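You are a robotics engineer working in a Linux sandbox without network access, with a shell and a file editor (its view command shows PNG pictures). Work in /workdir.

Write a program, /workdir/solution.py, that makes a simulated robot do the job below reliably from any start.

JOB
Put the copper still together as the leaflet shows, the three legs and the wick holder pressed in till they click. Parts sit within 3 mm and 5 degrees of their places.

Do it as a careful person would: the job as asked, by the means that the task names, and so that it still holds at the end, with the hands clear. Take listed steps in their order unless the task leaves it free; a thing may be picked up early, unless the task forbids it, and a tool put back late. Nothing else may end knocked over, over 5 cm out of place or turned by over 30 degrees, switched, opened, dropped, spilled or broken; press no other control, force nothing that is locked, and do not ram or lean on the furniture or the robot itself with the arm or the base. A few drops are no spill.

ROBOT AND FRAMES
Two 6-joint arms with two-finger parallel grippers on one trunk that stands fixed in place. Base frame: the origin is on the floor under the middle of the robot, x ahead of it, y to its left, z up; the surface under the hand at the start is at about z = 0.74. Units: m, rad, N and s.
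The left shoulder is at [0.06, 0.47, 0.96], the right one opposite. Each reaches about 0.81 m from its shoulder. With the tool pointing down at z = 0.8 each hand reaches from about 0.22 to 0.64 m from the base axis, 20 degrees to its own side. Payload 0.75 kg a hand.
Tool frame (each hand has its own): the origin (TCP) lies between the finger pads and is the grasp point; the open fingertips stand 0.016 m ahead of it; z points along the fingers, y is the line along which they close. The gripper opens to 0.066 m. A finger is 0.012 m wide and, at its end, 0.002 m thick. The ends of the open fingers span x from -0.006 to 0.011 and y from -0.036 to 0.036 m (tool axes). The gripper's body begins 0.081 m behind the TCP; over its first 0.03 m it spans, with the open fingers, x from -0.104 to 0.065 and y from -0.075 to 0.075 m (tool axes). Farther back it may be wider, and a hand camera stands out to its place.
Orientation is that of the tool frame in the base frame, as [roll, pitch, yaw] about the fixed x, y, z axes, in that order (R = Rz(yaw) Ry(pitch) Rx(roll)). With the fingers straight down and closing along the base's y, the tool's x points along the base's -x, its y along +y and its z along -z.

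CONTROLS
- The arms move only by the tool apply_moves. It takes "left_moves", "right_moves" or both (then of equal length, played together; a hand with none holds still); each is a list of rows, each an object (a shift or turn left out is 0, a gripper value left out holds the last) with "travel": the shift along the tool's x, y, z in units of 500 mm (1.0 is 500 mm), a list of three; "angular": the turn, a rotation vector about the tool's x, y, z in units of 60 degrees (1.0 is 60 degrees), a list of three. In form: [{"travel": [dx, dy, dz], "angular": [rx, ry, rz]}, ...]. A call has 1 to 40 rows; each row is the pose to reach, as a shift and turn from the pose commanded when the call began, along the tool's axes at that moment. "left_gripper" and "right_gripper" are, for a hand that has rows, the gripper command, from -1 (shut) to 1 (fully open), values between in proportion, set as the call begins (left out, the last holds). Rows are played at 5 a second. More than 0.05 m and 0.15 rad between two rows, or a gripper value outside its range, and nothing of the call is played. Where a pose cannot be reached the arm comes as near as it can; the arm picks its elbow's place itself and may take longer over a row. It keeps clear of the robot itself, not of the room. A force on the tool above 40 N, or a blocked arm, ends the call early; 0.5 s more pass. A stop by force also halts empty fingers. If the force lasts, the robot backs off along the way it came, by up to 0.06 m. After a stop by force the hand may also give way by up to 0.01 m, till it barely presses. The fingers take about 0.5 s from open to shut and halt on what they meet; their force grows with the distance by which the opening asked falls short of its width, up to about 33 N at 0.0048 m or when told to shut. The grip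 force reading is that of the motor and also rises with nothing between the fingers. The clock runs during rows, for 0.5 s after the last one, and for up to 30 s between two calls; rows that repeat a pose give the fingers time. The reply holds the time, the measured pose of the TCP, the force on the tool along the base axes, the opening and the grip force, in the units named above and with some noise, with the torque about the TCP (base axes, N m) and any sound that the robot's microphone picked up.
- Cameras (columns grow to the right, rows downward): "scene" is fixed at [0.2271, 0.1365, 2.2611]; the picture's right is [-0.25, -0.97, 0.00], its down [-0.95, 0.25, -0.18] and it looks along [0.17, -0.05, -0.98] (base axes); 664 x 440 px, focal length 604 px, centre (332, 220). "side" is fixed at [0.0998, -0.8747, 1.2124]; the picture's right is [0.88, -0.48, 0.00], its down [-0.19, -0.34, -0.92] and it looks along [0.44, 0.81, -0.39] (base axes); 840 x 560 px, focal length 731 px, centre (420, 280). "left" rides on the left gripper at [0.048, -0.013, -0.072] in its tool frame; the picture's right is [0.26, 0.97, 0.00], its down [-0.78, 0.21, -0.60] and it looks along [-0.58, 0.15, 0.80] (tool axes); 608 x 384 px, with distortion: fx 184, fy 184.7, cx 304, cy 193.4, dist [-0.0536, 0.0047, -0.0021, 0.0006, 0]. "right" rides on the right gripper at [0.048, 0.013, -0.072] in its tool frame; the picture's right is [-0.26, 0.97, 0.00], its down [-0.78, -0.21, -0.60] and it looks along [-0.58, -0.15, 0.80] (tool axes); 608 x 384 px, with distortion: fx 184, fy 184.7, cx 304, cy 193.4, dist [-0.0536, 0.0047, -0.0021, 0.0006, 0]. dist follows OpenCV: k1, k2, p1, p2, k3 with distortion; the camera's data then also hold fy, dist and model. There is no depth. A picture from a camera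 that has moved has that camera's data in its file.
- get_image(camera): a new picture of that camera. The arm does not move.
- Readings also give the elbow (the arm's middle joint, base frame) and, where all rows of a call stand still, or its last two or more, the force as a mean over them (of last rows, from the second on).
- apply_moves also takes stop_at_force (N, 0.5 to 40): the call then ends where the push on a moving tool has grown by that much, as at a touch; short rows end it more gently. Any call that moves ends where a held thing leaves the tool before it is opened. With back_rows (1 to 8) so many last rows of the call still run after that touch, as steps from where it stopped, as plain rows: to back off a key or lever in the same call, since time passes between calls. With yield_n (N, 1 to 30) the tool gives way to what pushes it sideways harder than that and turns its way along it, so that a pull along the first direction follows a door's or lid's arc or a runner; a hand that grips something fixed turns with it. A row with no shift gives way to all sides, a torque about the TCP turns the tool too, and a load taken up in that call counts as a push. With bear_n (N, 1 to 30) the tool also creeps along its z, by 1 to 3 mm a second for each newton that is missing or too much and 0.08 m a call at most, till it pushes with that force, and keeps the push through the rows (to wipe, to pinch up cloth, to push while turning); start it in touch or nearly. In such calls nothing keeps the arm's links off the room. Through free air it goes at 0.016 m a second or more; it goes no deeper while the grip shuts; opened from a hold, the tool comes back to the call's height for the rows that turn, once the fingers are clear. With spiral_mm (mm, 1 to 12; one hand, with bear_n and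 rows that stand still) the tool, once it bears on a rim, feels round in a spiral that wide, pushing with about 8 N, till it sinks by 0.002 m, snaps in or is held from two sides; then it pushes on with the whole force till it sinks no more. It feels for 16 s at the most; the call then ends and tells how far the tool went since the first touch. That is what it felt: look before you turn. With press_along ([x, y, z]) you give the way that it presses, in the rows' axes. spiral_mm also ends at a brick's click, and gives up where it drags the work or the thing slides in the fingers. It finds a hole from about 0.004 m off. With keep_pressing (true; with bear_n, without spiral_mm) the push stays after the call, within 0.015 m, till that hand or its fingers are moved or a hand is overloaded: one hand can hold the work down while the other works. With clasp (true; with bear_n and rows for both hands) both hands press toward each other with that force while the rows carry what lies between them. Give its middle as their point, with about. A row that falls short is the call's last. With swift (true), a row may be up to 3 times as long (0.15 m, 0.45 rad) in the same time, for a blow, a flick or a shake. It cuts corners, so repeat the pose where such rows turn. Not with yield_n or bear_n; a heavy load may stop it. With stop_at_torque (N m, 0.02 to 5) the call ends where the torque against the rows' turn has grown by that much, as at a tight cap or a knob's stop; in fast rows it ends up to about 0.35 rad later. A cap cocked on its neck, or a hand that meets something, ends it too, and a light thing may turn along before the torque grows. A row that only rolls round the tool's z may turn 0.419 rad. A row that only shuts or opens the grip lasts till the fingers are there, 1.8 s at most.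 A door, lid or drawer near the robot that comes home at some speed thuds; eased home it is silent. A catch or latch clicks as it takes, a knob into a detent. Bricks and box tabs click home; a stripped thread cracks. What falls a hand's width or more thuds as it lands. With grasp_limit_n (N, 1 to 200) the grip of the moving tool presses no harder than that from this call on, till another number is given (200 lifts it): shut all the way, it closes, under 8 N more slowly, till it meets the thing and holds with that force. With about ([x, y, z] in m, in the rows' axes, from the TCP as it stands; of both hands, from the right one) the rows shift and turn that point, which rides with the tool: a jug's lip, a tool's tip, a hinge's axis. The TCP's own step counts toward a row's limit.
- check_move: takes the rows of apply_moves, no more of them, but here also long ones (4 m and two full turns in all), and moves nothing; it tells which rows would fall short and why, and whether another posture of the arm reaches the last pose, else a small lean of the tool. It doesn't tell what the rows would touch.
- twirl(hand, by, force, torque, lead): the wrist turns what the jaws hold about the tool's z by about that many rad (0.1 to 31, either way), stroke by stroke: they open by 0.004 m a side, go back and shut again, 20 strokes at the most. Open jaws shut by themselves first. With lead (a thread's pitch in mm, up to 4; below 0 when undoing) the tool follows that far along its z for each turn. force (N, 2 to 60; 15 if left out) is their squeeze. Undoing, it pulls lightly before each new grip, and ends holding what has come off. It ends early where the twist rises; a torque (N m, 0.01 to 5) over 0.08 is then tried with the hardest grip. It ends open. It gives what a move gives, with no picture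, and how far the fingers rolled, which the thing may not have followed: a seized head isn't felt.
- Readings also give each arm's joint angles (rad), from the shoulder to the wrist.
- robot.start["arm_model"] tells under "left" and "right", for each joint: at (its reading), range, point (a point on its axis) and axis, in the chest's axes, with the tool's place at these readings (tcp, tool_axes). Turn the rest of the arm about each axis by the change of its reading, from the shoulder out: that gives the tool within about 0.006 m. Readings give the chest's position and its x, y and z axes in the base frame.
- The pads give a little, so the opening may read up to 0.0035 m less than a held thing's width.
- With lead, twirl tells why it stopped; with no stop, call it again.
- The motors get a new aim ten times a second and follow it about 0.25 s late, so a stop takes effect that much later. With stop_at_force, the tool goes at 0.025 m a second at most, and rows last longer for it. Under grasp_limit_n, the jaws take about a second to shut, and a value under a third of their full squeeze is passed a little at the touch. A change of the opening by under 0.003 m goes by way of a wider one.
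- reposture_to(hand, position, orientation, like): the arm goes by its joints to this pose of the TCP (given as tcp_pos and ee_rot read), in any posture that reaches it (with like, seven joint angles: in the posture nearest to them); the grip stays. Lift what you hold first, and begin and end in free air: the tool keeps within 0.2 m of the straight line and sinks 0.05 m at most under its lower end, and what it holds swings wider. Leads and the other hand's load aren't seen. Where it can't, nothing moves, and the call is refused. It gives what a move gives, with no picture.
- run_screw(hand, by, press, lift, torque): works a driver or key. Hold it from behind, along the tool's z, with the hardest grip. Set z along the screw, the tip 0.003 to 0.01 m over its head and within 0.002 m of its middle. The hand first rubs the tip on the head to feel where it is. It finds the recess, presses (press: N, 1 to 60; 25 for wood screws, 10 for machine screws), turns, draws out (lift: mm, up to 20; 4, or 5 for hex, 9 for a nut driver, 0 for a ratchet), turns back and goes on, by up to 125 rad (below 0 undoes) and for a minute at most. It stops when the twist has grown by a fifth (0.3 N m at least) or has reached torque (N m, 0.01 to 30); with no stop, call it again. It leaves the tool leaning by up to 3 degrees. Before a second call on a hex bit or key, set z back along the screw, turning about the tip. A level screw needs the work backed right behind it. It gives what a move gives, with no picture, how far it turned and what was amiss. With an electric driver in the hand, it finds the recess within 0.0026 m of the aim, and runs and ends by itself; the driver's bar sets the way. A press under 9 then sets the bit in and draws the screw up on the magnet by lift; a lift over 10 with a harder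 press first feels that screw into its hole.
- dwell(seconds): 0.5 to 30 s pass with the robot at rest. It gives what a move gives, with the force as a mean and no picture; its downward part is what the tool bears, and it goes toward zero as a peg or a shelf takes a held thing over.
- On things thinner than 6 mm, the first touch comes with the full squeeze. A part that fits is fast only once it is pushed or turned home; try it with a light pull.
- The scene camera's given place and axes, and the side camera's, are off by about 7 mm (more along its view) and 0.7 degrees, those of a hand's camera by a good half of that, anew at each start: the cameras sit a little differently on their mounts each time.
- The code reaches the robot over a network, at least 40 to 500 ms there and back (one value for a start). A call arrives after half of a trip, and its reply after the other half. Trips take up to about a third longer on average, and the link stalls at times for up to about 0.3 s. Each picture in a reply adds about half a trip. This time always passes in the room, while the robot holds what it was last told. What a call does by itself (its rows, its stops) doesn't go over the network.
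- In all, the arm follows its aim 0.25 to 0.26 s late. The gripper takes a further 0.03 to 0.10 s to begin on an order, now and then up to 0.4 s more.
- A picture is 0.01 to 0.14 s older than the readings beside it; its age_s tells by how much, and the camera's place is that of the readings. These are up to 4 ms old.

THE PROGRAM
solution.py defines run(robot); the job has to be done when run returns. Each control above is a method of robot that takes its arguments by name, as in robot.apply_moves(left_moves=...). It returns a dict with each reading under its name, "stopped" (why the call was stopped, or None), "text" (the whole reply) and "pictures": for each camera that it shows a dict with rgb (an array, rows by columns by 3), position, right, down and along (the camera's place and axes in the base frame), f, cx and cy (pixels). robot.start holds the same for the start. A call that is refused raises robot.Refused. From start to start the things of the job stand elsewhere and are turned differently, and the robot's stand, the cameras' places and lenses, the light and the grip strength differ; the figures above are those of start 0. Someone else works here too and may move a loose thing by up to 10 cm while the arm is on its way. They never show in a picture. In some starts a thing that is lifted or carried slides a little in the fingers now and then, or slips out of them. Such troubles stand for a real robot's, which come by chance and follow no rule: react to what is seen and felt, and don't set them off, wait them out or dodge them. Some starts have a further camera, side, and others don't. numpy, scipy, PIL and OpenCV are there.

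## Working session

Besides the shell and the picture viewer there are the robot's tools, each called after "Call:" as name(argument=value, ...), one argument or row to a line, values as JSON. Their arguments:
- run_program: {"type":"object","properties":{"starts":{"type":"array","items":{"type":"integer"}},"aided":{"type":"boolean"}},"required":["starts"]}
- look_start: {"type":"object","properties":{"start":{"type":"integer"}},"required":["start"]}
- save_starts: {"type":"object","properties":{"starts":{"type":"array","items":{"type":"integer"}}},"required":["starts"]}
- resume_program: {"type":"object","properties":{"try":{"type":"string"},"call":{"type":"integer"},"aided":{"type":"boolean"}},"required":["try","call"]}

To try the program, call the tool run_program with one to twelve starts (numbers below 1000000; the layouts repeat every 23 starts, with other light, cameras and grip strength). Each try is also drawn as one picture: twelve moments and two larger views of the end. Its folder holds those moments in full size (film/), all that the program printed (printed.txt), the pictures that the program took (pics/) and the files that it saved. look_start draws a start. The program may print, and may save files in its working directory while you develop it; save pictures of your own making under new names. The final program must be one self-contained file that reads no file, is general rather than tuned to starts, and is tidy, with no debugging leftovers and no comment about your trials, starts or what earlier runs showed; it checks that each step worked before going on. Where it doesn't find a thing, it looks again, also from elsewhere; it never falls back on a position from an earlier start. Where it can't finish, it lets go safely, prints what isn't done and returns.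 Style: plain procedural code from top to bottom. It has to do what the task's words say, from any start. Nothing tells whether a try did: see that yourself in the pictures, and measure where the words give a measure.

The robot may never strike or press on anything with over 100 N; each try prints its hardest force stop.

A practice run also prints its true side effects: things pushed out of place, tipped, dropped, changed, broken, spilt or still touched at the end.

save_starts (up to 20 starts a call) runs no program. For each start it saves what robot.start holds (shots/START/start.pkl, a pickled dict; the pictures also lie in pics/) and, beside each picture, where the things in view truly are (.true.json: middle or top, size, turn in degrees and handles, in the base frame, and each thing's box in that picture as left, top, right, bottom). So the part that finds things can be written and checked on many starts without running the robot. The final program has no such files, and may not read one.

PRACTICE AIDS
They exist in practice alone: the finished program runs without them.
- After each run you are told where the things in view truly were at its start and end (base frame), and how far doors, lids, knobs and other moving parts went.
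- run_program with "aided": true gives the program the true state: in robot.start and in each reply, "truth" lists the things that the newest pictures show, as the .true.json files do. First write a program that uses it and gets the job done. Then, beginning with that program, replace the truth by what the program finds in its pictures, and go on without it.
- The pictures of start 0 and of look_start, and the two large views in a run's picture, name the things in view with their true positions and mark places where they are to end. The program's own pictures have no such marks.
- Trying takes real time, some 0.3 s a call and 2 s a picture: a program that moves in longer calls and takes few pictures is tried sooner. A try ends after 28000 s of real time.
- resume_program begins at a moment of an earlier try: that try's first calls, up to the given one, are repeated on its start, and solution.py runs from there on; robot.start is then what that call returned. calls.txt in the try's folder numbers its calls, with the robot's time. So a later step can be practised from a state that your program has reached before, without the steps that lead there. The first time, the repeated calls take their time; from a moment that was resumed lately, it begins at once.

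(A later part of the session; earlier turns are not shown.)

```bash
cd /workdir; cat src/c_model.py src/d_fit.py
```

```text
# ---------------------------------------------------------------- the arm's geometry

HANDS = ('left', 'right')
SHOULDER = {'left': frame((0.06, 0.47, 0.96)), 'right': frame((0.06, -0.47, 0.96))}
UPPER_ARM, FOREARM, WRIST_TO_TCP = np.array([0.0595, 0, 0.3]), 0.3, 0.1998
LOWEST, HIGHEST = np.array([-2.9, -1.6, 0.5, -2.9, 0.2, -2.9]), np.array([2.9, 1.17, 2.9, 2.9, 2.12, 2.9])


def links(q):
    """Frames of the upper arm, forearm and tool, seen from the shoulder."""
    upper = about(2, q[..., 0]) @ about(1, q[..., 1])
    fore = upper @ frame(UPPER_ARM) @ about(1, q[..., 2])
    wrist = fore @ frame(Z * FOREARM) @ about(2, q[..., 3]) @ about(1, q[..., 4]) @ about(2, q[..., 5])
    return upper, fore, wrist @ frame(Z * WRIST_TO_TCP)


def joints_for(T):
    """Joint angles for tool poses seen from the shoulder, elbow up; not a number where out of reach."""
    wrist = T[..., :3, 3] - WRIST_TO_TCP * T[..., :3, 2]
    out, up, upper = np.hypot(wrist[..., 0], wrist[..., 1]), wrist[..., 2], np.linalg.norm(UPPER_ARM)
    crook = np.arctan2(UPPER_ARM[0], UPPER_ARM[2])
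    cosine = (out ** 2 + up ** 2 - upper ** 2 - FOREARM ** 2) / (2 * upper * FOREARM)
    bend = np.arccos(np.where(np.abs(cosine) < 1, cosine, np.nan))
    lift = np.arctan2(out, up) - np.arctan2(FOREARM * np.sin(bend), upper + FOREARM * np.cos(bend))
    M = about(1, -lift - bend) @ about(2, -heading(wrist)) @ T
    return np.stack([heading(wrist), lift - crook, bend + crook, np.arctan2(M[..., 1, 2], M[..., 0, 2]),
                     np.arccos(np.clip(M[..., 2, 2], -1, 1)), np.arctan2(M[..., 2, 1], -M[..., 2, 0])], -1)


def joint_twists(q):
    """The twist that each joint gives the tool, as columns, in the shoulder's frame."""
    upper, fore, tool = links(q)
    wrist = apply(fore, Z * FOREARM)
    axes = np.array([Z, upper[:3, 1], upper[:3, 1], fore[:3, 2], (fore @ about(2, q[3]))[:3, 1], tool[:3, 2]])
    return np.c_[cross(np.array([0 * Z, 0 * Z, fore[:3, 3], wrist, wrist, wrist]), axes), axes].T


# ---------------------------------------------------------------- what is believed
# Every thing, camera and arm has a pose in its parent's frame and six entries in one shared covariance.
# An arm is a chain: root, joints (with their offsets), flange, and the hand itself, whose pose is a passing error.

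POSE, PARENT, SLOT = {}, {}, {}
COV = np.zeros((6 * 38, 6 * 38))
JOINTS, OPENING = {}, {}


def enter(name, T, shifts, turns, parent=None):
    """Takes a thing into the model afresh, this uncertain (mm, degrees) along and about its own axes."""
    k = SLOT.setdefault(name, slice(6 * len(SLOT), 6 * len(SLOT) + 6))
    POSE[name], PARENT[name] = T, parent
    COV[k, :] = COV[:, k] = 0
    doubt(name, shifts, turns)


def doubt(name, shifts, turns):
    sigma = np.r_[np.ones(3) * shifts * MM, np.ones(3) * turns * DEG * [1, 1, name not in ROUND]]
    spreads = adjoint(frame(MIDDLE.get(name, 0))) * sigma
    COV[SLOT[name], SLOT[name]] += spreads @ spreads.T


def forget(name):
    POSE.pop(name, None)
    PARENT.pop(name, None)


def loosen(hand, way):
    """A hand's passing error fades, and a new one comes, as its joints go that far (rad)."""
    keep, k = np.exp(-way / 0.5), SLOT[hand]
    POSE[hand] = screw(keep * twist_of(POSE[hand]))
    COV[k, :] *= keep
    COV[:, k] *= keep
    doubt(hand, 0.4 * np.sqrt(1.02 - keep ** 2), 0.09 * np.sqrt(1.05 - keep ** 2))


def world(name, joints=None):
    if name is None:
        return EYE
    T = POSE[name]
    if T.ndim == 1:
        T = links((joints or JOINTS)[name.split()[0]] + T)[2]
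    return world(PARENT[name], joints) @ T


def centre(name):
    return apply(world(name), MIDDLE[name])


def basis(name, joints=None):
    """How the errors of the model move a thing: a twist in the world for each of them."""
    if name is None:
        return np.zeros((6, len(COV)))
    B = basis(PARENT[name], joints)
    if POSE[name].ndim == 1:
        B[:, SLOT[name]] = adjoint(world(PARENT[name])) @ joint_twists((joints or JOINTS)[name.split()[0]] + POSE[name])
    else:
        B[:, SLOT[name]] = adjoint(world(name, joints))
    return B


def correct(x):
    for name, T in POSE.items():
        POSE[name] = T + x[SLOT[name]] if T.ndim == 1 else T @ screw(x[SLOT[name]])


def hand_over(name, parent):
    """Lets a thing ride with another parent from now on."""
    T, F = world(name), np.eye(len(COV))
    F[SLOT[name]] = adjoint(inv(T)) @ (basis(name) - basis(parent))
    COV[:] = F @ COV @ F.T
    POSE[name], PARENT[name] = inv(world(parent)) @ T, parent


def rides_with(name, parent):
    return name is not None and (name == parent or rides_with(PARENT[name], parent))


def held(hand):
    return next((name for name in PARTS if PARENT.get(name) == hand), None)


def tool_at(hand, q):
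    return POSE[hand + ' root'] @ links(q + POSE[hand + ' joints'])[2] @ POSE[hand + ' flange'] @ POSE[hand]


def reach(hand, T):
    """The joint readings that truly put the tool at these poses."""
    return joints_for(inv(POSE[hand + ' root']) @ T @ inv(POSE[hand + ' flange'] @ POSE[hand])) - POSE[hand + ' joints']


def allowed(q):
    return np.all((q > LOWEST) & (q < HIGHEST), -1)


def other(hand):
    return HANDS[hand == 'left']


def things():
    return [name for name in POSE if name in SOLIDS]


def arm_bodies(hand, joints, opening):
    tool, (upper, fore, _) = world(hand, joints), POSE[hand + ' root'] @ np.array(links(joints[hand]))
    return {hand + ' finger': (FINGERS[1], tool @ frame(Y * opening / 2)), hand + ' thumb': (FINGERS[-1], tool @ frame(-Y * opening / 2)),
            hand + ' gripper': (GRIPPER, tool), hand + ' forearm': (LIMB, fore),
            hand + ' upper arm': (LIMB, upper @ frame(R=swing(Z, unit(UPPER_ARM))))}


def scenery(view):
    """All known bodies as they stood when a picture was taken."""
    bodies = {name: (SOLIDS[name], world(name, view['joints'])) for name in things()}
    for hand in HANDS:
        bodies.update(arm_bodies(hand, view['joints'], view['opening'][hand]))
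    return bodies


# ---------------------------------------------------------------- pictures

def camera_pose(picture):
    u, _, vt = np.linalg.svd(np.array([picture['right'], picture['down'], picture['along']], float).T)
    return frame(picture['position'], u @ vt)


def colour_bins(rgb):
    """The cell of each colour in a grid of two hues and brightness."""
    r, g, b = np.moveaxis(np.log(np.float32(rgb) + 12), -1, 0)
    cells = np.arcsinh(2.4 * (r - g)) / 0.12 + 8.5, np.arcsinh(2.1 * (g - b)) / 0.15 + 5.5, g / 0.3 - 7.8
    return np.ravel_multi_index([c.astype(np.int16) for c in cells], COLOUR_GRID, mode='clip').astype(np.int16)


def colour_shares(bins, blur):
    counts = np.bincount(bins.ravel(), minlength=np.prod(COLOUR_GRID)).reshape(COLOUR_GRID)
    return gaussian_filter(counts / bins.size, blur).ravel()


COLOUR_GRID, FAINT = (28, 22, 12), 20
SHADES = np.array([colour_shares(colour_bins([list(bytes.fromhex(c)) for c in SWATCHES[stuff].split()]), 1.3) for stuff in SWATCHES])


def make_view(camera, picture):
    return dict(eye=camera + ' eye', joints=dict(JOINTS), opening=dict(OPENING), rgb=np.asarray(picture['rgb'], np.uint8),
                f=np.array([picture['f'], picture.get('fy', picture['f'])]), c=np.array([picture['cx'], picture['cy']]) - 0.5,
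                dist=np.array(picture.get('dist', np.zeros(5)), float), size=np.array(np.shape(picture['rgb'])[1::-1]))


def posed(view):
    """The view with its camera where the model now has it, its tones, and how each colour speaks for each material."""
    if 'tones' not in view:
        mix = np.array([[1 / 3, 1 / 3, 1 / 3], [1.3, -1.3, 0], [0, 0.8, -0.8]])
        view['tones'] = cv2.GaussianBlur(cv2.transform(view['rgb'].astype(np.float32), mix), (0, 0), 0.6)
        bins, odds = colour_bins(view['rgb']), np.zeros((NOTHING + 1, SHADES.shape[1]), np.float32)
        odds[:len(SHADES)] = np.clip(np.log((SHADES + 3e-5) / (colour_shares(bins, 0.8) + 1e-4)) / 3, -0.7, 1)
        # Print is told by its many dark marks, so each colour has a second cell for where the picture is that busy.
        light = np.log(view['tones'][..., 0] + 12)
        busy = cv2.blur(np.float32(cv2.morphologyEx(light, cv2.MORPH_BLACKHAT, np.ones((7, 7))) > 0.15), (17, 17)) > 0.12
        view['bins'], view['odds'] = bins + np.int16(busy * odds.shape[1]), np.tile(odds, 2)
        view['odds'][PAPER] = np.r_[odds[PAPER] / 2 - 0.7, odds[PAPER] / 2 + 0.7]
    return dict(view, T=world(view['eye'], view['joints']))


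def project(view, P):
    P = apply(inv(view['T']), P)
    depth = np.maximum(P[..., 2], 1e-3)
    x, y = P[..., 0] / depth, P[..., 1] / depth
    k1, k2, p1, p2, k3 = view['dist']
    r = np.minimum(x * x + y * y, 9)
    grow = 1 + r * (k1 + r * (k2 + r * k3))
    return np.stack([x * grow + 2 * p1 * x * y + p2 * (r + 2 * x * x),
                     y * grow + p1 * (r + 2 * y * y) + 2 * p2 * x * y], -1) * view['f'] + view['c']


def inside(view, uv, margin=3):
    return np.all((uv > margin) & (uv < view['size'] - 1 - margin), axis=-1)


def sample(image, uv):
    uv, how = uv.astype(np.float32), cv2.INTER_LINEAR if image.ndim == 3 else cv2.INTER_NEAREST
    return cv2.remap(image, uv[..., 0], uv[..., 1], how, borderMode=cv2.BORDER_REPLICATE)


def edges_of(body, eye, spacing):
    """A body's creases and outlines as seen from an eye: points, and the way across the edge at each."""
    solids, T = body
    points, tangents = [np.zeros((0, 3))], [np.zeros((0, 3))]
    for solid in solids:
        if solid['drawn']:
            S = T @ solid['place']
            p, t, _ = outline(solid, apply(inv(S), eye), spacing * max(np.linalg.norm(apply(T, solid['middle']) - eye), 0.06))
            points.append(apply(S, p))
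            tangents.append(t @ S[:3, :3].T)
    P = np.vstack(points)
    side = cross(unit(P - eye), np.vstack(tangents))
    keep = np.linalg.norm(side, axis=1) > 0.25
    return P[keep], unit(side[keep])


def unhidden(bodies, eye, P, side, owner, pixel):
    """Which edge points an eye really sees, with pixels that wide (rad)."""
    ray, far = unit(P - eye), np.linalg.norm(P - eye, axis=1)
    rays = unit(np.vstack([ray - 0.8 * pixel * side, ray + 0.8 * pixel * side]))
    depth, _, which = (a.reshape(2, -1) for a in cast(bodies, eye, rays))
    slack = 0.3 * MM + far * pixel
    return (depth.max(0) > far - slack) & np.any(which == owner, 0) & ~np.any((which != owner) & (depth < far - 3 * slack), 0)


def edges_in(view, bodies, names, spacing):
    """The edges of the named bodies that a view should show: points, pixels, normals in the picture and owners."""
    eye, pixel, order = view['T'][:3, 3], 1 / view['f'][0], list(bodies)
    found = [edges_of(bodies[name], eye, spacing * pixel) for name in names]
    owner = np.repeat([order.index(name) for name in names], [len(P) for P, _ in found])
    P, side = (np.vstack(a) for a in zip(*found))
    uv = project(view, P)
    keep = np.flatnonzero(inside(view, uv) & (unit(P - eye) @ view['T'][:3, 2] > 0.3))
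    keep = keep[unhidden(bodies.values(), eye, P[keep], side[keep], owner[keep], pixel)]
    P, uv = P[keep], uv[keep]
    along = unit(project(view, P + 1e-4 * cross(side[keep], unit(P - eye))) - uv)
    return P, uv, along[:, ::-1] * [-1, 1], np.array(order)[owner[keep]]


def edge_peaks(view, uv, normal, width):
    """Across each edge sample, the places and strengths of the picture's edges."""
    step = 0.5 if width < 7 else 1.0
    offsets = np.arange(-width - 2 * step, width + 2.1 * step, step)
    normal = normal[:, None]
    line = uv[:, None] + offsets[:, None] * normal
    before, on, after = (sample(view['tones'], line + k * normal[..., ::-1] * [-1, 1]) for k in (-1.2, 0, 1.2))
    mean = (before + on + after) / 3
    across = np.sum((mean[:, 2:] - mean[:, :-2]) ** 2, -1) / (2 * step) ** 2
    skew = np.sum((after - before)[:, 1:-1] ** 2, -1) / 2.4 ** 2
    g = np.sqrt(across)
    a, b, c = g[:, :-2], g[:, 1:-1], g[:, 2:]
    strength = np.where((b > a) & (b >= c), (across / (across + 6 * skew + FAINT))[:, 1:-1], 0)
    place = offsets[2:-2] + step * np.clip((c - a) / (2 * (2 * b - a - c) + 1e-6), -0.5, 0.5)
    best = np.argsort(-strength, 1)[:, :5]
    return np.take_along_axis(place, best, 1), np.take_along_axis(strength, best, 1)


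def in_sight(view, bodies, name):
    """Whether a body may be in a view, and large enough there to be of use."""
    if name not in SOLIDS:
        return view['eye'].split()[0] == name.split()[0]
    to = apply(bodies[name][1], MIDDLE[name]) - view['T'][:3, 3]
    far = np.linalg.norm(to)
    half = np.arctan(np.linalg.norm(view['size'] / view['f']) / 2) + 0.1
    return SIZE[name] / far * view['f'][0] > 5 and angle(to, view['T'][:3, 2]) < half + np.arcsin(min(1, SIZE[name] / far))


def fit(views, names, widths=(6, 3), x=None):
    """Finds the errors of the model that lay the named bodies' edges on the edges in the pictures. Changes nothing."""
    x = np.zeros(len(COV)) if x is None else x
    kept, result = dict(POSE), dict(x=0 * x, score=-np.inf, count={}, match={}, pairs=[])
    for width in widths:
        correct(x)
        pairs, rows, twists, peaks = [], [], [], []
        for view in map(posed, views):
            bodies = scenery(view)
            seen = [name for name in names if in_sight(view, bodies, name)]
            if not seen:
                continue
            P, uv, normal, owner = edges_in(view, bodies, seen, 2.5 if width < 7 else 4)
            if len(P) == 0:
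                continue
            slope = np.stack([np.sum((project(view, P + 1e-5 * e) - uv) * normal, 1) for e in np.eye(3)], 1) * 1e5
            place, strength = edge_peaks(view, uv, normal, width)
            eye = basis(view['eye'], view['joints'])
            for name in np.unique(owner):
                k = owner == name
                pairs.append((str(name), view['eye'], int(k.sum())))
                rows.append(np.c_[slope[k], cross(P[k], slope[k])])
                twists.append(basis(name if name in SOLIDS else name.split()[0], view['joints']) - eye)
                peaks.append((place[k], strength[k]))
        POSE.update(kept)
        if not pairs:
            return result
        counts = np.array([count for _, _, count in pairs])
        first, pair = np.cumsum(counts) - counts, np.repeat(np.arange(len(pairs)), counts)
        G, B = np.vstack(rows), np.vstack(twists)
        place, strength = (np.vstack(a) for a in zip(*peaks))
        S, before = B @ COV @ B.T, B @ x
        place = place + np.sum(G * before.reshape(-1, 6)[pair], 1)[:, None]
        # Neighbouring samples err together, so each body counts as only so many of them.
        worth = (1 / (4 + counts / 30))[pair]
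        y = before
        for sigma in np.geomspace(width / 2.2, max(0.55, width / 6), 8):
            like = strength * np.exp(-0.5 * ((place - np.sum(G * y.reshape(-1, 6)[pair], 1)[:, None]) / sigma) ** 2)
            share = like / (like.sum(1, keepdims=True) + 0.15) * (worth / sigma ** 2)[:, None]
            H = block_diag(*np.add.reduceat(G[:, :, None] * (G * share.sum(1)[:, None])[:, None], first))
            g = np.add.reduceat(G * np.sum(share * place, 1)[:, None], first).ravel()
            pull = np.linalg.solve(np.eye(len(S)) + H @ S, g)
            y = y + 1.3 * (S @ pull - y)
        x = COV @ B.T @ pull
    hit = np.max(strength * np.exp(-0.5 * ((place - np.sum(G * (S @ pull).reshape(-1, 6)[pair], 1)[:, None]) / 0.8) ** 2), 1)
    owner = np.array([name for name, _, _ in pairs])[pair]
    return dict(x=x, B=B, S=S, H=H, g=g, pairs=pairs, hits=np.add.reduceat(hit, first) / counts,
                count={str(name): int(np.sum(owner == name)) for name in np.unique(owner)},
                match={str(name): float(hit[owner == name].mean()) for name in np.unique(owner)},
                score=float(np.sum(worth * np.log((hit + 0.15) / 0.35)) - pull @ S @ pull / 2))


def best_fit(views, names, tries, widths):
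    """The best of several fits, begun at errors drawn from the model's own uncertainty."""
    values, vectors = np.linalg.eigh(COV)
    draws = np.random.default_rng(0).normal(size=(tries, len(COV))) * np.sqrt(np.maximum(values, 0)) @ vectors.T
    draws[0] = 0
    return max((fit(views, names, widths, x) for x in draws), key=lambda result: result['score'])


def accept(result, least=0.25):
    """Takes a fit into the model, leaving out the bodies whose edges were not found."""
    if result['pairs']:
        use = np.repeat([hit > least and count > 7 for hit, (_, _, count) in zip(result['hits'], result['pairs'])], 6)
        H, gain = result['H'] * use, COV @ result['B'].T
        solve = np.linalg.inv(np.eye(len(H)) + H @ result['S'])
        correct(gain @ solve @ (result['g'] * use))
        COV[:] -= gain @ solve @ H @ gain.T
        COV[:] = (COV + COV.T) / 2
    return result
```

```bash
cd /workdir; cat src/e_find.py
```

```text
# ---------------------------------------------------------------- searching pictures for a thing
# A picture is unrolled round the plumb line through its camera. A thing then looks the same all along a row,
# so one template for each row and attitude scores every place on the table.

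BENCH = np.stack(np.meshgrid(np.arange(0.22, 0.86, 0.0035), np.arange(-0.68, 0.68, 0.0035)), -1).reshape(-1, 2)
DIRECTIONS, EDGE_POINTS, COLOUR_POINTS = 8, 48, 16
TEMPLATES = {}


def unroll(view, masks):
    """A view's evidence for edges of each direction and for each material, by angle from the plumb line and bearing."""
    view = posed(view)
    eye, step = view['T'][:3, 3], 1 / view['f'][0]
    widest = min(1.2, np.arctan((np.linalg.norm(BENCH - eye[:2], axis=1).max() + 0.1) / (eye[2] - TABLE)))
    rows, columns = 4 * int(widest / step / 4), 4 * int(np.pi / 2 * 0.75 * np.sin(widest) / step)
    down, bearing = np.arange(-2, rows + 4, 4)[:, None, None] * step, np.arange(-2.5, columns + 4, 4) * 2 * np.pi / columns
    rays = np.sin(down) * level(bearing) - np.cos(down) * Z
    bodies = [body for name, body in scenery(view).items() if name not in SOLIDS or name in masks]
    hidden = np.isfinite(cast(bodies, eye, rays.reshape(-1, 3))[0]).reshape(rays.shape[:2]) | (rays @ view['T'][:3, 2] < 0.35)
    grid = cv2.resize(np.dstack([project(view, eye + rays), hidden]).astype(np.float32), None, fx=4, fy=4)[4:-4, 4:-4]
    shown = inside(view, grid[..., :2]) & (grid[..., 2] == 0)
    tones = sample(view['tones'], grid)
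    a = cv2.Sobel(tones, -1, 0, 1, scale=1 / 8)
    b = cv2.Sobel(tones, -1, 1, 0) * np.float32(step * columns / 16 / np.pi / np.sin((np.arange(rows) + 0.5) * step))[:, None, None]
    aa, ab, bb = (np.einsum('ijk,ijk->ij', u, v) for u, v in ((a, a), (a, b), (b, b)))
    edges = []
    for turn in np.arange(DIRECTIONS) * np.pi / DIRECTIONS:
        c, s = np.float32([np.cos(turn), np.sin(turn)])
        across = c * c * aa + 2 * c * s * ab + s * s * bb
        edges.append(cv2.dilate(across / (across + 6 * (aa + bb - across) + 25), np.ones((3, 3))))
    clutter = 0.3 + 0.6 * cv2.blur(sum(edges) / DIRECTIONS, (15, 15))
    bins, maps = sample(view['bins'], grid), np.zeros((2, DIRECTIONS + NOTHING + 1, rows + 1, columns), np.int8)
    for k in range(DIRECTIONS + len(SHADES)):
        layer = 60 * (np.log((edges[k] + 0.12) / clutter) if k < DIRECTIONS else view['odds'][k - DIRECTIONS][bins]) * shown
        maps[0, k, :-1], maps[1, k, :-1] = np.tile(layer[:, ::2], 2), np.tile(layer[:, 1::2], 2)
    return dict(eye=eye, step=step, columns=columns, shown=shown, maps=np.lib.stride_tricks.sliding_window_view(maps, columns // 2, 3))


def template(name, tilt, yaw, down, far):
    """Edge points and coloured points about a thing's middle, as seen from that angle off the plumb line along +x."""
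    key = (name, round(tilt, 2), round(yaw, 2), round(down, 2), round(far, 2))
    if key not in TEMPLATES:
        body = SOLIDS[name], about(2, yaw) @ about(0, tilt) @ frame(-MIDDLE[name])
        eye = far * (np.cos(down) * Z - np.sin(down) * X)
        P, side = edges_of(body, eye, SIZE[name] / 14 / far)
        keep = np.flatnonzero(unhidden([body], eye, P, side, 0, 1.2 * MM / far))
        length = len(keep) * SIZE[name] / 14
        keep = keep[np.linspace(0, len(keep) - 1, EDGE_POINTS).astype(int)]
        k = np.arange(120) + 0.5
        spots = SIZE[name] * np.sqrt(k / 120)[:, None] * level(k * 2.4) @ swing(Z, unit(eye)).T
        depth, stuff, _ = cast([body], eye, unit(spots - eye))
        hit = np.flatnonzero(np.isfinite(depth))
        hit = hit[np.linspace(0, 0.9 * (len(hit) - 1), COLOUR_POINTS).astype(int)]
        TEMPLATES[key] = np.vstack([P[keep], eye + unit(spots - eye)[hit] * depth[hit, None]]), side[keep], stuff[hit], length
    return TEMPLATES[key]


def add_scores(scores, name, sheet, tilt, places):
    """Adds one view's evidence for a thing with its middle at each place, for each of its turns about the upright."""
    step, columns, turns, to = sheet['step'], sheet['columns'], len(scores), places - sheet['eye']
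    row = np.round(np.arctan2(np.hypot(to[:, 0], to[:, 1]), -to[:, 2]) / (2 * step)).astype(int)
    column = np.round(heading(to) / (4 * np.pi) * columns).astype(int) % (columns // 2)
    last = len(sheet['shown'])
    seen = np.flatnonzero((2 * row < last) & sheet['shown'][np.minimum(2 * row, last - 1), 2 * column])
    if len(seen) == 0:
        return
    rows, index = np.unique(row[seen], return_inverse=True)
    down = rows * 2 * step
    far = -np.mean(to[seen, 2]) / np.cos(down)
    sights, sight = np.unique(np.c_[np.round(down / 0.17) * 0.17, 2 ** np.round(np.log2(far))], axis=0, return_inverse=True)
    middles = (far[:, None] * (np.sin(down)[:, None] * X - np.cos(down)[:, None] * Z))[:, None]
    ahead = np.round(heading(to[seen]) / (2 * np.pi) * turns).astype(int)
    for turn in range(turns):
        yaw = 2 * np.pi * turn / turns
        near = round(yaw / np.pi * 6) * np.pi / 6
        P, side, stuff, length = (np.array(a)[sight] for a in zip(*[template(name, tilt, near, *s) for s in sights]))
        R = rot(Z * (yaw - near))
        P, side = unit(P @ R.T + middles), side @ R.T
        round_way = level(heading(P[:, :EDGE_POINTS]) + np.pi / 2)
        across = np.arctan2(np.sum(side * round_way, 2), np.sum(side * cross(P[:, :EDGE_POINTS], round_way), 2))
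        layer = np.c_[np.round(across / np.pi * DIRECTIONS).astype(int) % DIRECTIONS, DIRECTIONS + stuff]
        shift = np.round(heading(P) / (2 * np.pi) * columns).astype(int) % columns
        found = sheet['maps'][shift % 2, layer, np.minimum(np.arccos(-P[..., 2]) / step, last).astype(int), shift // 2]
        total = found[:, :EDGE_POINTS].sum(1, np.int16) + found[:, EDGE_POINTS:].sum(1, np.int16) * (EDGE_POINTS // COLOUR_POINTS)
        count = length / far / step / 2.5
        scores[(turn + ahead) % turns, seen] += total[index, column[seen]] * (count / (4 + count / 30) / 60 / EDGE_POINTS)[index]


def ground(xy):
    """The height of the table, or of the tray or base that lies there."""
    height = np.full(np.shape(xy)[:-1], TABLE)
    for name in ('left tray', 'right tray', 'base'):
        if name in POSE:
            corner, T = SOLIDS[name][0]['P'].max(0), world(name)
            height[np.all(np.abs((xy - T[:2, 3]) @ T[:2, :2]) < corner[:2], -1)] = TABLE + corner[2]
    return height


def rest_height(name, tilt):
    """How high a thing's middle is when it rests on a flat face with that tilt."""
    return -np.min((SKIN[name] - MIDDLE[name]) @ about(0, tilt)[2, :3])


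def other_rests(name):
    """The tilts at which a part can lie, from the sides of its section's hull."""
    if name not in ROUND:
        return {'bracket': [np.pi], 'pipe': [np.pi / 2, -np.pi / 2]}.get(name, [])
    section = np.vstack([solid['P'] for solid in SOLIDS[name]])
    section = section[ConvexHull(section).vertices]
    sides = np.roll(section, -1, 0) - section
    tilts = []
    for side in sides[np.argsort(-np.linalg.norm(sides, axis=1))]:
        if np.linalg.norm(side) > 6 * MM and heading(side) > 0.5 and all(abs(heading(side) - t) > 0.3 for t in tilts):
            tilts.append(heading(side))
    return tilts


def proposals(name, sheets, tilt, spots, count):
    """The likeliest poses of a thing with that tilt, among some spots on the bench."""
    floor = np.full(len(spots), TABLE) if name not in PARTS else ground(spots)
    places = np.c_[spots, floor + (rest_height(name, tilt) if name in PARTS else MIDDLE[name][2])]
    swept = SIZE[name] * (np.sin(tilt) if name in ROUND else 1)
    turns = max(1, int(2 * np.pi * swept / (0.008 if name in PARTS else 0.011)))
    scores = np.zeros((turns, len(places)), np.float32)
    for sheet in sheets:
        add_scores(scores, name, sheet, tilt, places)
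    best, found = scores.max(0), []
    for _ in range(count):
        k = best.argmax()
        yaw = 2 * np.pi * scores[:, k].argmax() / turns
        found.append((float(best[k]), frame(places[k]) @ about(2, yaw) @ about(0, tilt) @ frame(-MIDDLE[name])))
        best[np.linalg.norm(spots - spots[k], axis=1) < 0.02] = -np.inf
    return found


def colour_evidence(views, name):
    """How far the colours in the views speak for a thing at its pose in the model."""
    total = 0.0
    for view in map(posed, views):
        bodies, eye = scenery(view), view['T'][:3, 3]
        if in_sight(view, bodies, name):
            P = apply(bodies[name][1], SKIN[name][::max(1, len(SKIN[name]) // 80)] * 0.9 + MIDDLE[name] * 0.1)
            uv, rays = project(view, P), unit(P - eye)
            depth, stuff, _ = cast([bodies.pop(name)], eye, rays)
            beyond, behind, _ = cast(bodies.values(), eye, rays)
            seen = (depth < beyond) & inside(view, uv) & (rays @ view['T'][:3, 2] > 0.3)
            odds = view['odds'][:, sample(view['bins'], uv[None])[0]]
            gain = np.choose(stuff, odds) - np.maximum(np.choose(behind, odds), 0)
            count = 3 * seen.mean() * SIZE[name] / np.linalg.norm(P[0] - eye) * view['f'][0]
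            total += gain[seen].sum() / max(1, seen.sum()) * count / (4 + count / 30)
    return total


def try_pose(name, T, views):
    """Fits a thing to the views from a guess. Gives the evidence for it, the share of its edges found and its pose."""
    enter(name, T, *((4, 6) if name in PARTS else ((5, 5, 0.2), (0.05, 0.05, 2))))
    result = fit(views, [name], (7, 4, 3))
    POSE[name] = T = T @ screw(result['x'][SLOT[name]])
    evidence = result['score'] + colour_evidence(views, name)
    taken = any(np.linalg.norm(centre(part) - centre(name)) < 0.012 for part in things() if part in ROUND and part != name)
    forget(name)
    return evidence - 1000 * (taken and name in ROUND), result['match'].get(name, 0), T


def vacant(name, spots):
    """The spots where a thing could be without cutting into a known one."""
    if name.endswith('tray'):
        spots = spots[spots[:, 1] * (1 if name.startswith('left') else -1) > 0]
    for known in things():
        P = apply(inv(world(known)), np.c_[spots, ground(spots) + 0.012])
        if name not in PARTS:
            if known not in PARTS:
                low, high = SKIN[known].min(0), SKIN[known].max(0)
                spots = spots[np.maximum(low - P, P - high)[:, :2].max(1) > (0.04 if name == 'base' else 0.09)]
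        elif known in ROUND:
            girth = 0.02 if known in LEGS else 0.6 * (SIZE[known] + min(SIZE[name], 0.03))
            spots = spots[np.linalg.norm(P - MIDDLE[known], axis=1) > girth]
        elif known == 'base':
            spots = spots[distance(square(80, 48, 7.9, (0, 174), BRASS), P) > 0.012]
    return spots


def search(name, views, sheets, spots, thorough=False):
    """Looks for a thing among some spots, upright and in every way it can lean or lie. Gives the best of try_pose."""
    forget(name)
    spots, guesses = vacant(name, spots), []
    if len(spots):
        found = proposals(name, sheets, 0, spots, 4)
        near = np.any([np.linalg.norm(spots - apply(T, MIDDLE[name])[:2], axis=1) < 0.02 for _, T in found], 0)
        for tilt in [0.28] * (name in ROUND) + other_rests(name):
            found += proposals(name, sheets, tilt, spots if thorough else spots[near], 3)
        found.sort(key=lambda proposal: -proposal[0])
        for score, T in found:
            rivals = sum(np.linalg.norm(apply(T, MIDDLE[name]) - apply(G, MIDDLE[name])) < 0.025 for G in guesses)
            if (score > 0.55 * found[0][0] or len(guesses) < 2) and len(guesses) < 7 and (rivals < 2 or T[2, 2] > 0.999):
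                guesses.append(T)
    return max((try_pose(name, T, views) for T in guesses), key=lambda trial: trial[0], default=(0, 0, None))


def recognise(name, views, sheets, spots, guesses=(), enough=15):
    """Takes a thing into the model where the views show it, trying some guesses first. Gives the likeliest pose."""
    best = max((try_pose(name, T, views) for T in guesses), key=lambda trial: trial[0], default=(0, 0, None))
    for thorough in (False, True):
        if best[0] < 25 or best[1] < 0.45:
            best = max(best, search(name, views, sheets, spots, thorough), key=lambda trial: trial[0])
    trace('recognise', name, round(best[0]), round(best[1], 2))
    if best[0] > enough and best[1] > 0.33:
        enter(name, best[2], *((2, 3) if name in PARTS else ((3, 3, 0.2), (0.05, 0.05, 1))))
        accept(fit(views, [name], (3,)))
    return best[2]
```

```bash
cd /workdir; cat src/f_plan.py
```

```text
# ---------------------------------------------------------------- room to move

CELL, CORNER, MARGINS = 0.002, np.array([-0.14, -0.9]), np.float32([2, 6, 10, 18, 34]) * np.float32(MM)
FINGER_SKIN = np.vstack([skin(FINGERS[1][:1], 0.006), skin(FINGERS[1][1:2], 0.012)])
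GRIPPER_SKIN, LIMB_SKIN, TRUNK_SKIN = skin(GRIPPER + HOUSING, 0.016), skin(LIMB, 0.03), skin(TRUNK, 0.004)
HOME = {'left': np.array([-0.5, -0.6, 2.05, 0, 1.4, 0]), 'right': np.array([0.5, -0.6, 2.05, 0, 1.4, 0])}


def hand_skin(opening, load=None):
    """Points on the gripper, and on what it holds, in the tool's frame."""
    finger = FINGER_SKIN + Y * opening / 2
    carried = [apply(POSE[load], skin(SOLIDS[load], 0.008))] if load else []
    return np.vstack([finger, finger * [1, -1, 1], GRIPPER_SKIN, *carried])


def arm_skin(hand, q, points):
    fore = POSE[hand + ' root'] @ links(q)[1]
    return np.concatenate([apply(tool_at(hand, q), points), apply(fore, LIMB_SKIN)], -2)


def cells(P):
    i, j = np.moveaxis(((P[..., :2] - CORNER) / CELL).astype(int), -1, 0)
    return np.clip(i, 0, 599), np.clip(j, 0, 899)


def heights(without=(), arm=None, postures=()):
    """Maps of how high everything stands, each widened by one of the margins. An arm may count too, in some postures."""
    top, disc = np.full((600, 900), TABLE, np.float32), cv2.getStructuringElement(cv2.MORPH_ELLIPSE, (5, 5))
    for q in postures:
        upper = POSE[arm + ' root'] @ links(q)[0] @ frame(R=swing(Z, unit(UPPER_ARM)))
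        P = np.vstack([arm_skin(arm, q, hand_skin(0.066, held(arm))), apply(upper, LIMB_SKIN)])
        np.maximum.at(top, cells(P), np.float32(P[:, 2] + 0.01))
    top = cv2.dilate(top, np.ones((15, 15)))
    standing = [name for name in things() if name not in without and PARENT[name] not in HANDS]
    P = np.vstack([TRUNK_SKIN] + [apply(world(name), SKIN[name]) for name in standing])
    np.maximum.at(top, cells(P), np.float32(P[:, 2]))
    maps = [cv2.dilate(top, np.ones((3, 3)))]
    for growth in np.diff(MARGINS):
        maps.append(cv2.dilate(maps[-1], disc, iterations=round(growth / 2 / CELL)))
    return cv2.merge(maps)


def clearance(maps, hand, q, points):
    """For each posture, how far the arm stays above or beside all that is in the maps."""
    gaps = [np.zeros(0)]
    for k in range(0, len(q), 50):
        P = arm_skin(hand, q[k:k + 50], points)
        room = np.minimum(np.float32(P[..., 2:]) - maps[cells(P)], MARGINS)
        gaps.append(np.maximum.reduce(list(np.moveaxis(room, -1, 0))).min(1))
    return np.concatenate(gaps)


def strain(q):
    """How awkward postures are: twisted, stretched or near a limit."""
    tight = np.maximum(0, 1 - np.minimum(q - LOWEST, HIGHEST - q) / [0.3, 0.1, 0.4, 0.5, 0.3, 0.4])
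    return np.where(allowed(q), (q[..., 3] / 1.6) ** 2 + (q[..., 5] / 2.2) ** 2 + 2 * np.sum(tight ** 2, -1), np.inf)


def stride(hand, q):
    """The length of each step between postures, with turns counted at 0.3 m."""
    T = tool_at(hand, q)
    turn = np.arccos(np.clip((np.sum(T[1:, :3, :3] * T[:-1, :3, :3], (1, 2)) - 1) / 2, -1, 1))
    return np.maximum(np.linalg.norm(np.diff(T[:, :3, 3], axis=0), axis=1), 0.3 * turn)


def raised(hand, q, rise):
    """A posture that much higher up, drawn in where the arm doesn't reach straight above."""
    T = frame(Z * rise) @ tool_at(hand, q)
    up = reach(hand, T)
    if allowed(up):
        return up
    return np.clip(q - np.eye(6)[1] * rise / np.linalg.norm((T - SHOULDER[hand])[:2, 3]), LOWEST, HIGHEST)


def find_way(hand, goal):
    """Postures along a free way to a goal, spaced by the room there is; None if there is no such way."""
    maps = heights((), other(hand), [JOINTS[other(hand)]])
    start, points = JOINTS[hand], hand_skin(OPENING[hand], held(hand))
    if not np.isfinite(goal).all():
        return None
    cramped = min(0.002, clearance(heights(), hand, start[None], points)[0])
    ends = np.maximum(clearance(maps, hand, np.array([start, goal]), points), [cramped, 0.002])
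    ways = []
    for first in (0, 0.04, 0.09, 0.16, 0.25):
        for last in (0, 0.04, 0.09, 0.16, 0.25):
            a, b = raised(hand, start, first), raised(hand, goal, last)
            drawn_in = np.r_[(a + b)[:1] / 2, HOME[hand][1:3], (a + b)[3:] / 2]
            for via in ([], [raised(hand, (a + b) / 2, 0.08)], [drawn_in], [np.r_[a[:1], drawn_in[1:]], np.r_[b[:1], drawn_in[1:]]]):
                corners = np.array([start, a, *via, b, goal])
                ways.append((np.abs(np.diff(corners, axis=0)) @ [0.5, 0.5, 0.4, 0.15, 0.2, 0.1], corners))
    best = 0.45, None
    for lengths, corners in sorted(ways, key=lambda way: way[0].sum()):
        leg, u = spread(np.ceil(lengths / 0.02 + 1e-6).astype(int))
        q = np.vstack([start, corners[leg] + u[:, None] * np.diff(corners, axis=0)[leg], goal])
        T, gap = tool_at(hand, q)[:, :3, 3], clearance(maps, hand, q, points)
        need = np.min([end + 0.25 * np.linalg.norm(T - T[k], axis=1) for end, k in zip(ends, (0, -1))], 0)
        room = np.min(np.where(gap >= need - 0.001, 1, (gap + 0.006) / np.clip(need + 0.006, 0.006, 0.04)))
        if room > best[0]:
            best = room, (q, gap)
        if room > 0.99:
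            break
    if best[1] is None:
        return None
    q, gap = best[1]
    rows = np.r_[0, np.cumsum(stride(hand, q) / np.clip(np.minimum(gap[1:], gap[:-1]) + 0.004, 0.012, 0.036) + 1e-6)]
    at_rows = rows[-1] * (1 - (1 - np.linspace(0, 1, int(rows[-1] * 1.15) + 3)[1:]) ** 1.15)
    return np.stack([np.interp(at_rows, rows, column) for column in q.T], 1)


# ---------------------------------------------------------------- where to look from

def lookouts(hand, point, fars, downs, maps):
    """Postures that show a point clear of the fingers: joints, camera places, how good each is."""
    far, down, bearing, roll = (a.ravel() for a in np.meshgrid(fars, np.radians(downs), np.arange(24) * 15 * DEG, [-0.7, 0, 0.7]))
    T = frame(point) @ about(2, bearing) @ about(1, np.pi - down) @ about(2, roll)
    T[:, :3, 3] -= far[:, None] * T[:, :3, 2]
    q = reach(hand, T @ inv(frame(POSE[hand + ' eye'][:3, 3], rot(-16 * DEG * Y))))
    q, eyes = q[allowed(q)], T[allowed(q), :3, 3]
    gap = clearance(maps, hand, q, hand_skin(0.066, held(hand)))
    merit = 60 * gap - strain(q) - 0.3 * np.abs(q - JOINTS[hand]).max(1)
    return q[gap > 0.017], eyes[gap > 0.017], merit[gap > 0.017]


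def visible(bodies, points, eyes):
    """The share of some points that each eye sees."""
    return np.mean([cast(bodies, p, unit(eyes - p))[0] > np.linalg.norm(eyes - p, axis=1) for p in points], 0)


# ---------------------------------------------------------------- how to hold a part

PINCH = np.array([3.0, 0, 9]) * MM
LEANS = np.radians([0, 10, -10, 20, -20, 30, -30, 40, -40, 47, -47, 55, -55, 65, -65, 78, -78, 90, -90])


def grips_at(site, width, turns=(0,), leans=LEANS, cost=0.0):
    """Tool poses that pinch a part across the z axis of a site, each with the part's width there and a cost."""
    return [(site @ about(2, turn * DEG) @ about(1, np.pi - lean) @ frame(-PINCH), width * MM,
             cost + 2 * (site[2, :3] @ rot(Z * turn * DEG) @ [np.sin(lean), 0, -np.cos(lean)] + 1))
            for turn in turns for lean in leans]


def clear_of(name, grip):
    """Whether the fingers, opened a little, and the gripper's body stay off the part they are to hold."""
    P = apply(grip[0], hand_skin(min(0.066, grip[1] + 0.005)))
    return all(distance(solid, apply(inv(solid['place']), P)).min() > 0.0005 for solid in SOLIDS[name] if solid['hides'])


TUBE = frame(np.array([-8, 0, 47.6]) * MM, rot(Y * 99.6 * DEG))
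GRIPS = {'burner': grips_at(at(z=19), 48), 'wick holder': grips_at(at(z=14.5), 23.6),
         **{leg: grips_at(at(z=66), 16) for leg in LEGS},
         'ring': sum((grips_at(at(yaw=a) @ at(43.5, 0, 4), 21, (90, -90), LEANS[:11]) for a in (0, 30, 60)), []),
         'pot': grips_at(at(z=63), 56.8), 'grid': grips_at(at(z=23), 14), 'column': grips_at(at(z=33), 56.8),
         'onion head': grips_at(at(z=50), 19), 'bottle': grips_at(at(z=29), 36) + grips_at(at(z=57), 17.6, cost=0.3),
         'funnel': grips_at(at(z=34), 38),
         'bracket': grips_at(at(0, 52, 21), 21.8, (0, 180)) + grips_at(at(0, 52, 21), 21.8, (90, -90), cost=0.3),
         'cooling pot': grips_at(at(z=65), 57.4), 'coil': grips_at(at(z=82), 19),
         'pipe': grips_at(TUBE, 11.4, range(0, 360, 15), np.radians([90, 70, 110, 50, 130, -90, -70, -110, -50, -130])),
         'thermometer': grips_at(at(z=21), 30)}
GRIPS = {name: [np.array(column) for column in zip(*[grip for grip in grips if clear_of(name, grip)])] for name, grips in GRIPS.items()}


def likenesses(name):
    """The turns about its own z that leave a part as it is."""
    count = 36 if name in ROUND else 3 if name == 'ring' else 1
    return about(2, np.arange(count) * 2 * np.pi / count)


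def way_out(T):
    """The way up from a grip that keeps a part between the fingers."""
    return unit(Z - T[..., 2:3, 1] * T[..., :3, 1])


def grip_merits(hand, T, opening, maps, rise=0.05):
    """How good tool poses are for coming down to from that high; minus infinity where they won't do."""
    merit, above = np.full(len(T), -np.inf), T.copy()
    above[:, :3, 3] += rise * way_out(T)
    q, over = reach(hand, T), reach(hand, above)
    cost = np.maximum(strain(q), strain(over)) + 10 * (np.abs(q - over).max(1) > 0.8)
    k = np.flatnonzero(cost < 6)
    k = k[np.argsort(cost[k])][:150]
    gap = np.minimum(*(clearance(maps, hand, p[k], hand_skin(opening)) for p in (q, (q + over) / 2)))
    merit[k] = np.where(gap > 0.0019, -cost[k] - 0.01 / np.maximum(gap, 0.002), -np.inf)
    return merit


def opening_for(width):
    return min(0.066, width + 0.016)


def grip_table(hand, name, pose, maps, rise=0.05, wanted=True):
    """For each grip of a part at a pose: how good it is at best, and the tool's pose in the part's frame for that."""
    poses, widths, _ = GRIPS[name]
    G = likenesses(name) @ poses[:, None]
    T = pose @ G
    merit = np.full(G.shape[:2], -np.inf)
    for rows in np.array_split(np.arange(len(G)), len(G) if name in ROUND else len(G) // 40 + 1):
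        k = (T[rows, :, 2, 2] < 0.1) & (np.ones(len(G), bool) & wanted)[rows, None]
        if k.any():
            part = np.full(k.shape, -np.inf)
            part[k] = grip_merits(hand, T[rows][k], opening_for(widths[rows[0]]), maps, rise)
            merit[rows] = part
    return merit.max(1), G[np.arange(len(G)), merit.argmax(1)]


def resting_poses(name, maps):
    """Poses in which a part could be put by for a moment, on flat spots with room round them."""
    spots = BENCH[(np.abs(BENCH[:, 0] - 0.46) < 0.19 - SIZE[name]) & (np.abs(BENCH[:, 1]) < 0.42)]
    room = np.zeros(len(spots))
    for floor in (TABLE, TABLE + 0.008):
        flat = np.abs(maps[..., 0] - floor) < 0.003
        room = np.maximum(room, cv2.distanceTransform(flat.astype(np.uint8), cv2.DIST_L2, 5)[cells(spots)] * CELL)
    merit = np.minimum(room - SIZE[name], 0.03) - 0.05 * np.linalg.norm(spots - [0.36, 0], axis=1)
    merit[room < 0.7 * SIZE[name]] = -np.inf
    for _ in range(7):
        spot = spots[merit.argmax()]
        if merit.max() == -np.inf:
            return
        merit[np.linalg.norm(spots - spot, axis=1) < 0.07] = -np.inf
        for tilt in [0] + other_rests(name):
            for yaw in np.arange(1 if name in ROUND and tilt == 0 else 12) * 30 * DEG:
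                if abs(tilt) < 1.75 and (name != 'pipe' or tilt):
                    yield frame([*spot, ground(spot) + rest_height(name, tilt)]) @ about(2, yaw) @ about(0, tilt) @ frame(-MIDDLE[name])


def plan_carry(name):
    """The hand, its pose in the part's frame and the width there, to take a part to its seat; failing that, also a
    pose to put it by, from which a new grip does better. None if neither can be done."""
    maps, (_, widths, costs) = heights([name]), GRIPS[name]
    start = squared(world(name))
    first = {hand: grip_table(hand, name, start, maps) for hand in HANDS}
    last = {hand: grip_table(hand, name, seat(name), maps, STEPS[name][2] * MM + 0.022)[0] - costs for hand in HANDS}

    def best_with(merits, pose):
        totals = [(first[hand][0] + merits[hand], hand) for hand in HANDS]
        total, hand = max(totals, key=lambda pair: pair[0].max())
        return total.max(), (hand, first[hand][1][total.argmax()], widths[total.argmax()], pose)

    best = best_with(last, None)
    for pose in resting_poses(name, maps) if best[0] < -9 else ():
        here = {hand: grip_table(hand, name, pose, maps, wanted=np.isfinite(np.maximum(first[hand][0], last[hand])))[0] for hand in HANDS}
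        merit, plan = best_with({hand: here[hand] - costs for hand in HANDS}, pose)
        onward = max((here[hand] + last[hand]).max() for hand in HANDS)
        merit += max(onward, -30 - 10 * angle(pose[:3, 2], Z)) - 3 - 3 * (name in TOTTERING and pose[2, 2] > 0.99)
        best = max(best, (merit, plan), key=lambda choice: choice[0])
        if best[0] > -8:
            break
    trace('plan', name, best[1][0], best[0], best[1][3] is not None)
    return best[1] if np.isfinite(best[0]) else None


# ---------------------------------------------------------------- the leaflet's steps: what each part sits on, where, how deep

STEPS = {'burner': ('base', at(*POT_AXIS, 16.8), 5.4), 'wick holder': ('burner', at(z=30), 8),
         **{leg: ('base', at(*POT_AXIS + hole, 11), 11.2) for leg, hole in zip(LEGS, LEG_HOLES)},
         'ring': ('base', at(*POT_AXIS, 89.2), 9), 'pot': ('ring', at(z=-2.7), 7.7), 'grid': ('pot', at(z=54.4), 15.6),
         'column': ('pot', at(z=60), 10), 'onion head': ('column', at(z=35.4), 10.6),
         'bottle': ('base', at(*COOLER_AXIS, 17), 5.2), 'funnel': ('bottle', at(z=46.5), 13.5),
         'bracket': ('base', at(*COOLER_AXIS, 140.6), 33.4), 'cooling pot': ('bracket', at(z=-36.3), 43.9),
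         'coil': ('cooling pot', at(z=14.4), 63.6), 'pipe': ('coil', at(-72.5, 0, 78.5), 9.5),
         'thermometer': ('pipe', at(-72.5, 0, 56.1), 13.7)}
CLICKING, TOTTERING = ('wick holder', *LEGS), ('wick holder', 'funnel', 'cooling pot', 'thermometer', *LEGS)
FEET = {name: np.zeros((1, 3)) for name in PARTS}
FEET.update(ring=np.c_[LEG_HOLES, np.zeros(3)] * MM, bracket=np.array([[0, 52, 0], [0, 26, 0]]) * MM,
            pipe=np.array([[-72.5, 0, 27.7], [72.5, 0, 0]]) * MM)


def squared(T):
    """A pose set upright if it is nearly so."""
    return T if angle(T[:3, 2], Z) > 4 * DEG else frame(T[:3, 3], swing(T[:3, 2], Z) @ T[:3, :3])


def seat(name):
    """Where a part belongs, on its support as that stands now. The pipe spans from the onion head to the coil."""
    support, place, _ = STEPS[name]
    if name == 'pipe':
        head, coil = apply(world('onion head'), Z * 0.053), apply(world('coil'), Z * 0.088)
        return frame([*(head + coil)[:2] / 2, apply(world('coil'), place[2, 3] * Z)[2]]) @ about(2, heading(coil - head))
    return squared(world(support) @ place)
```

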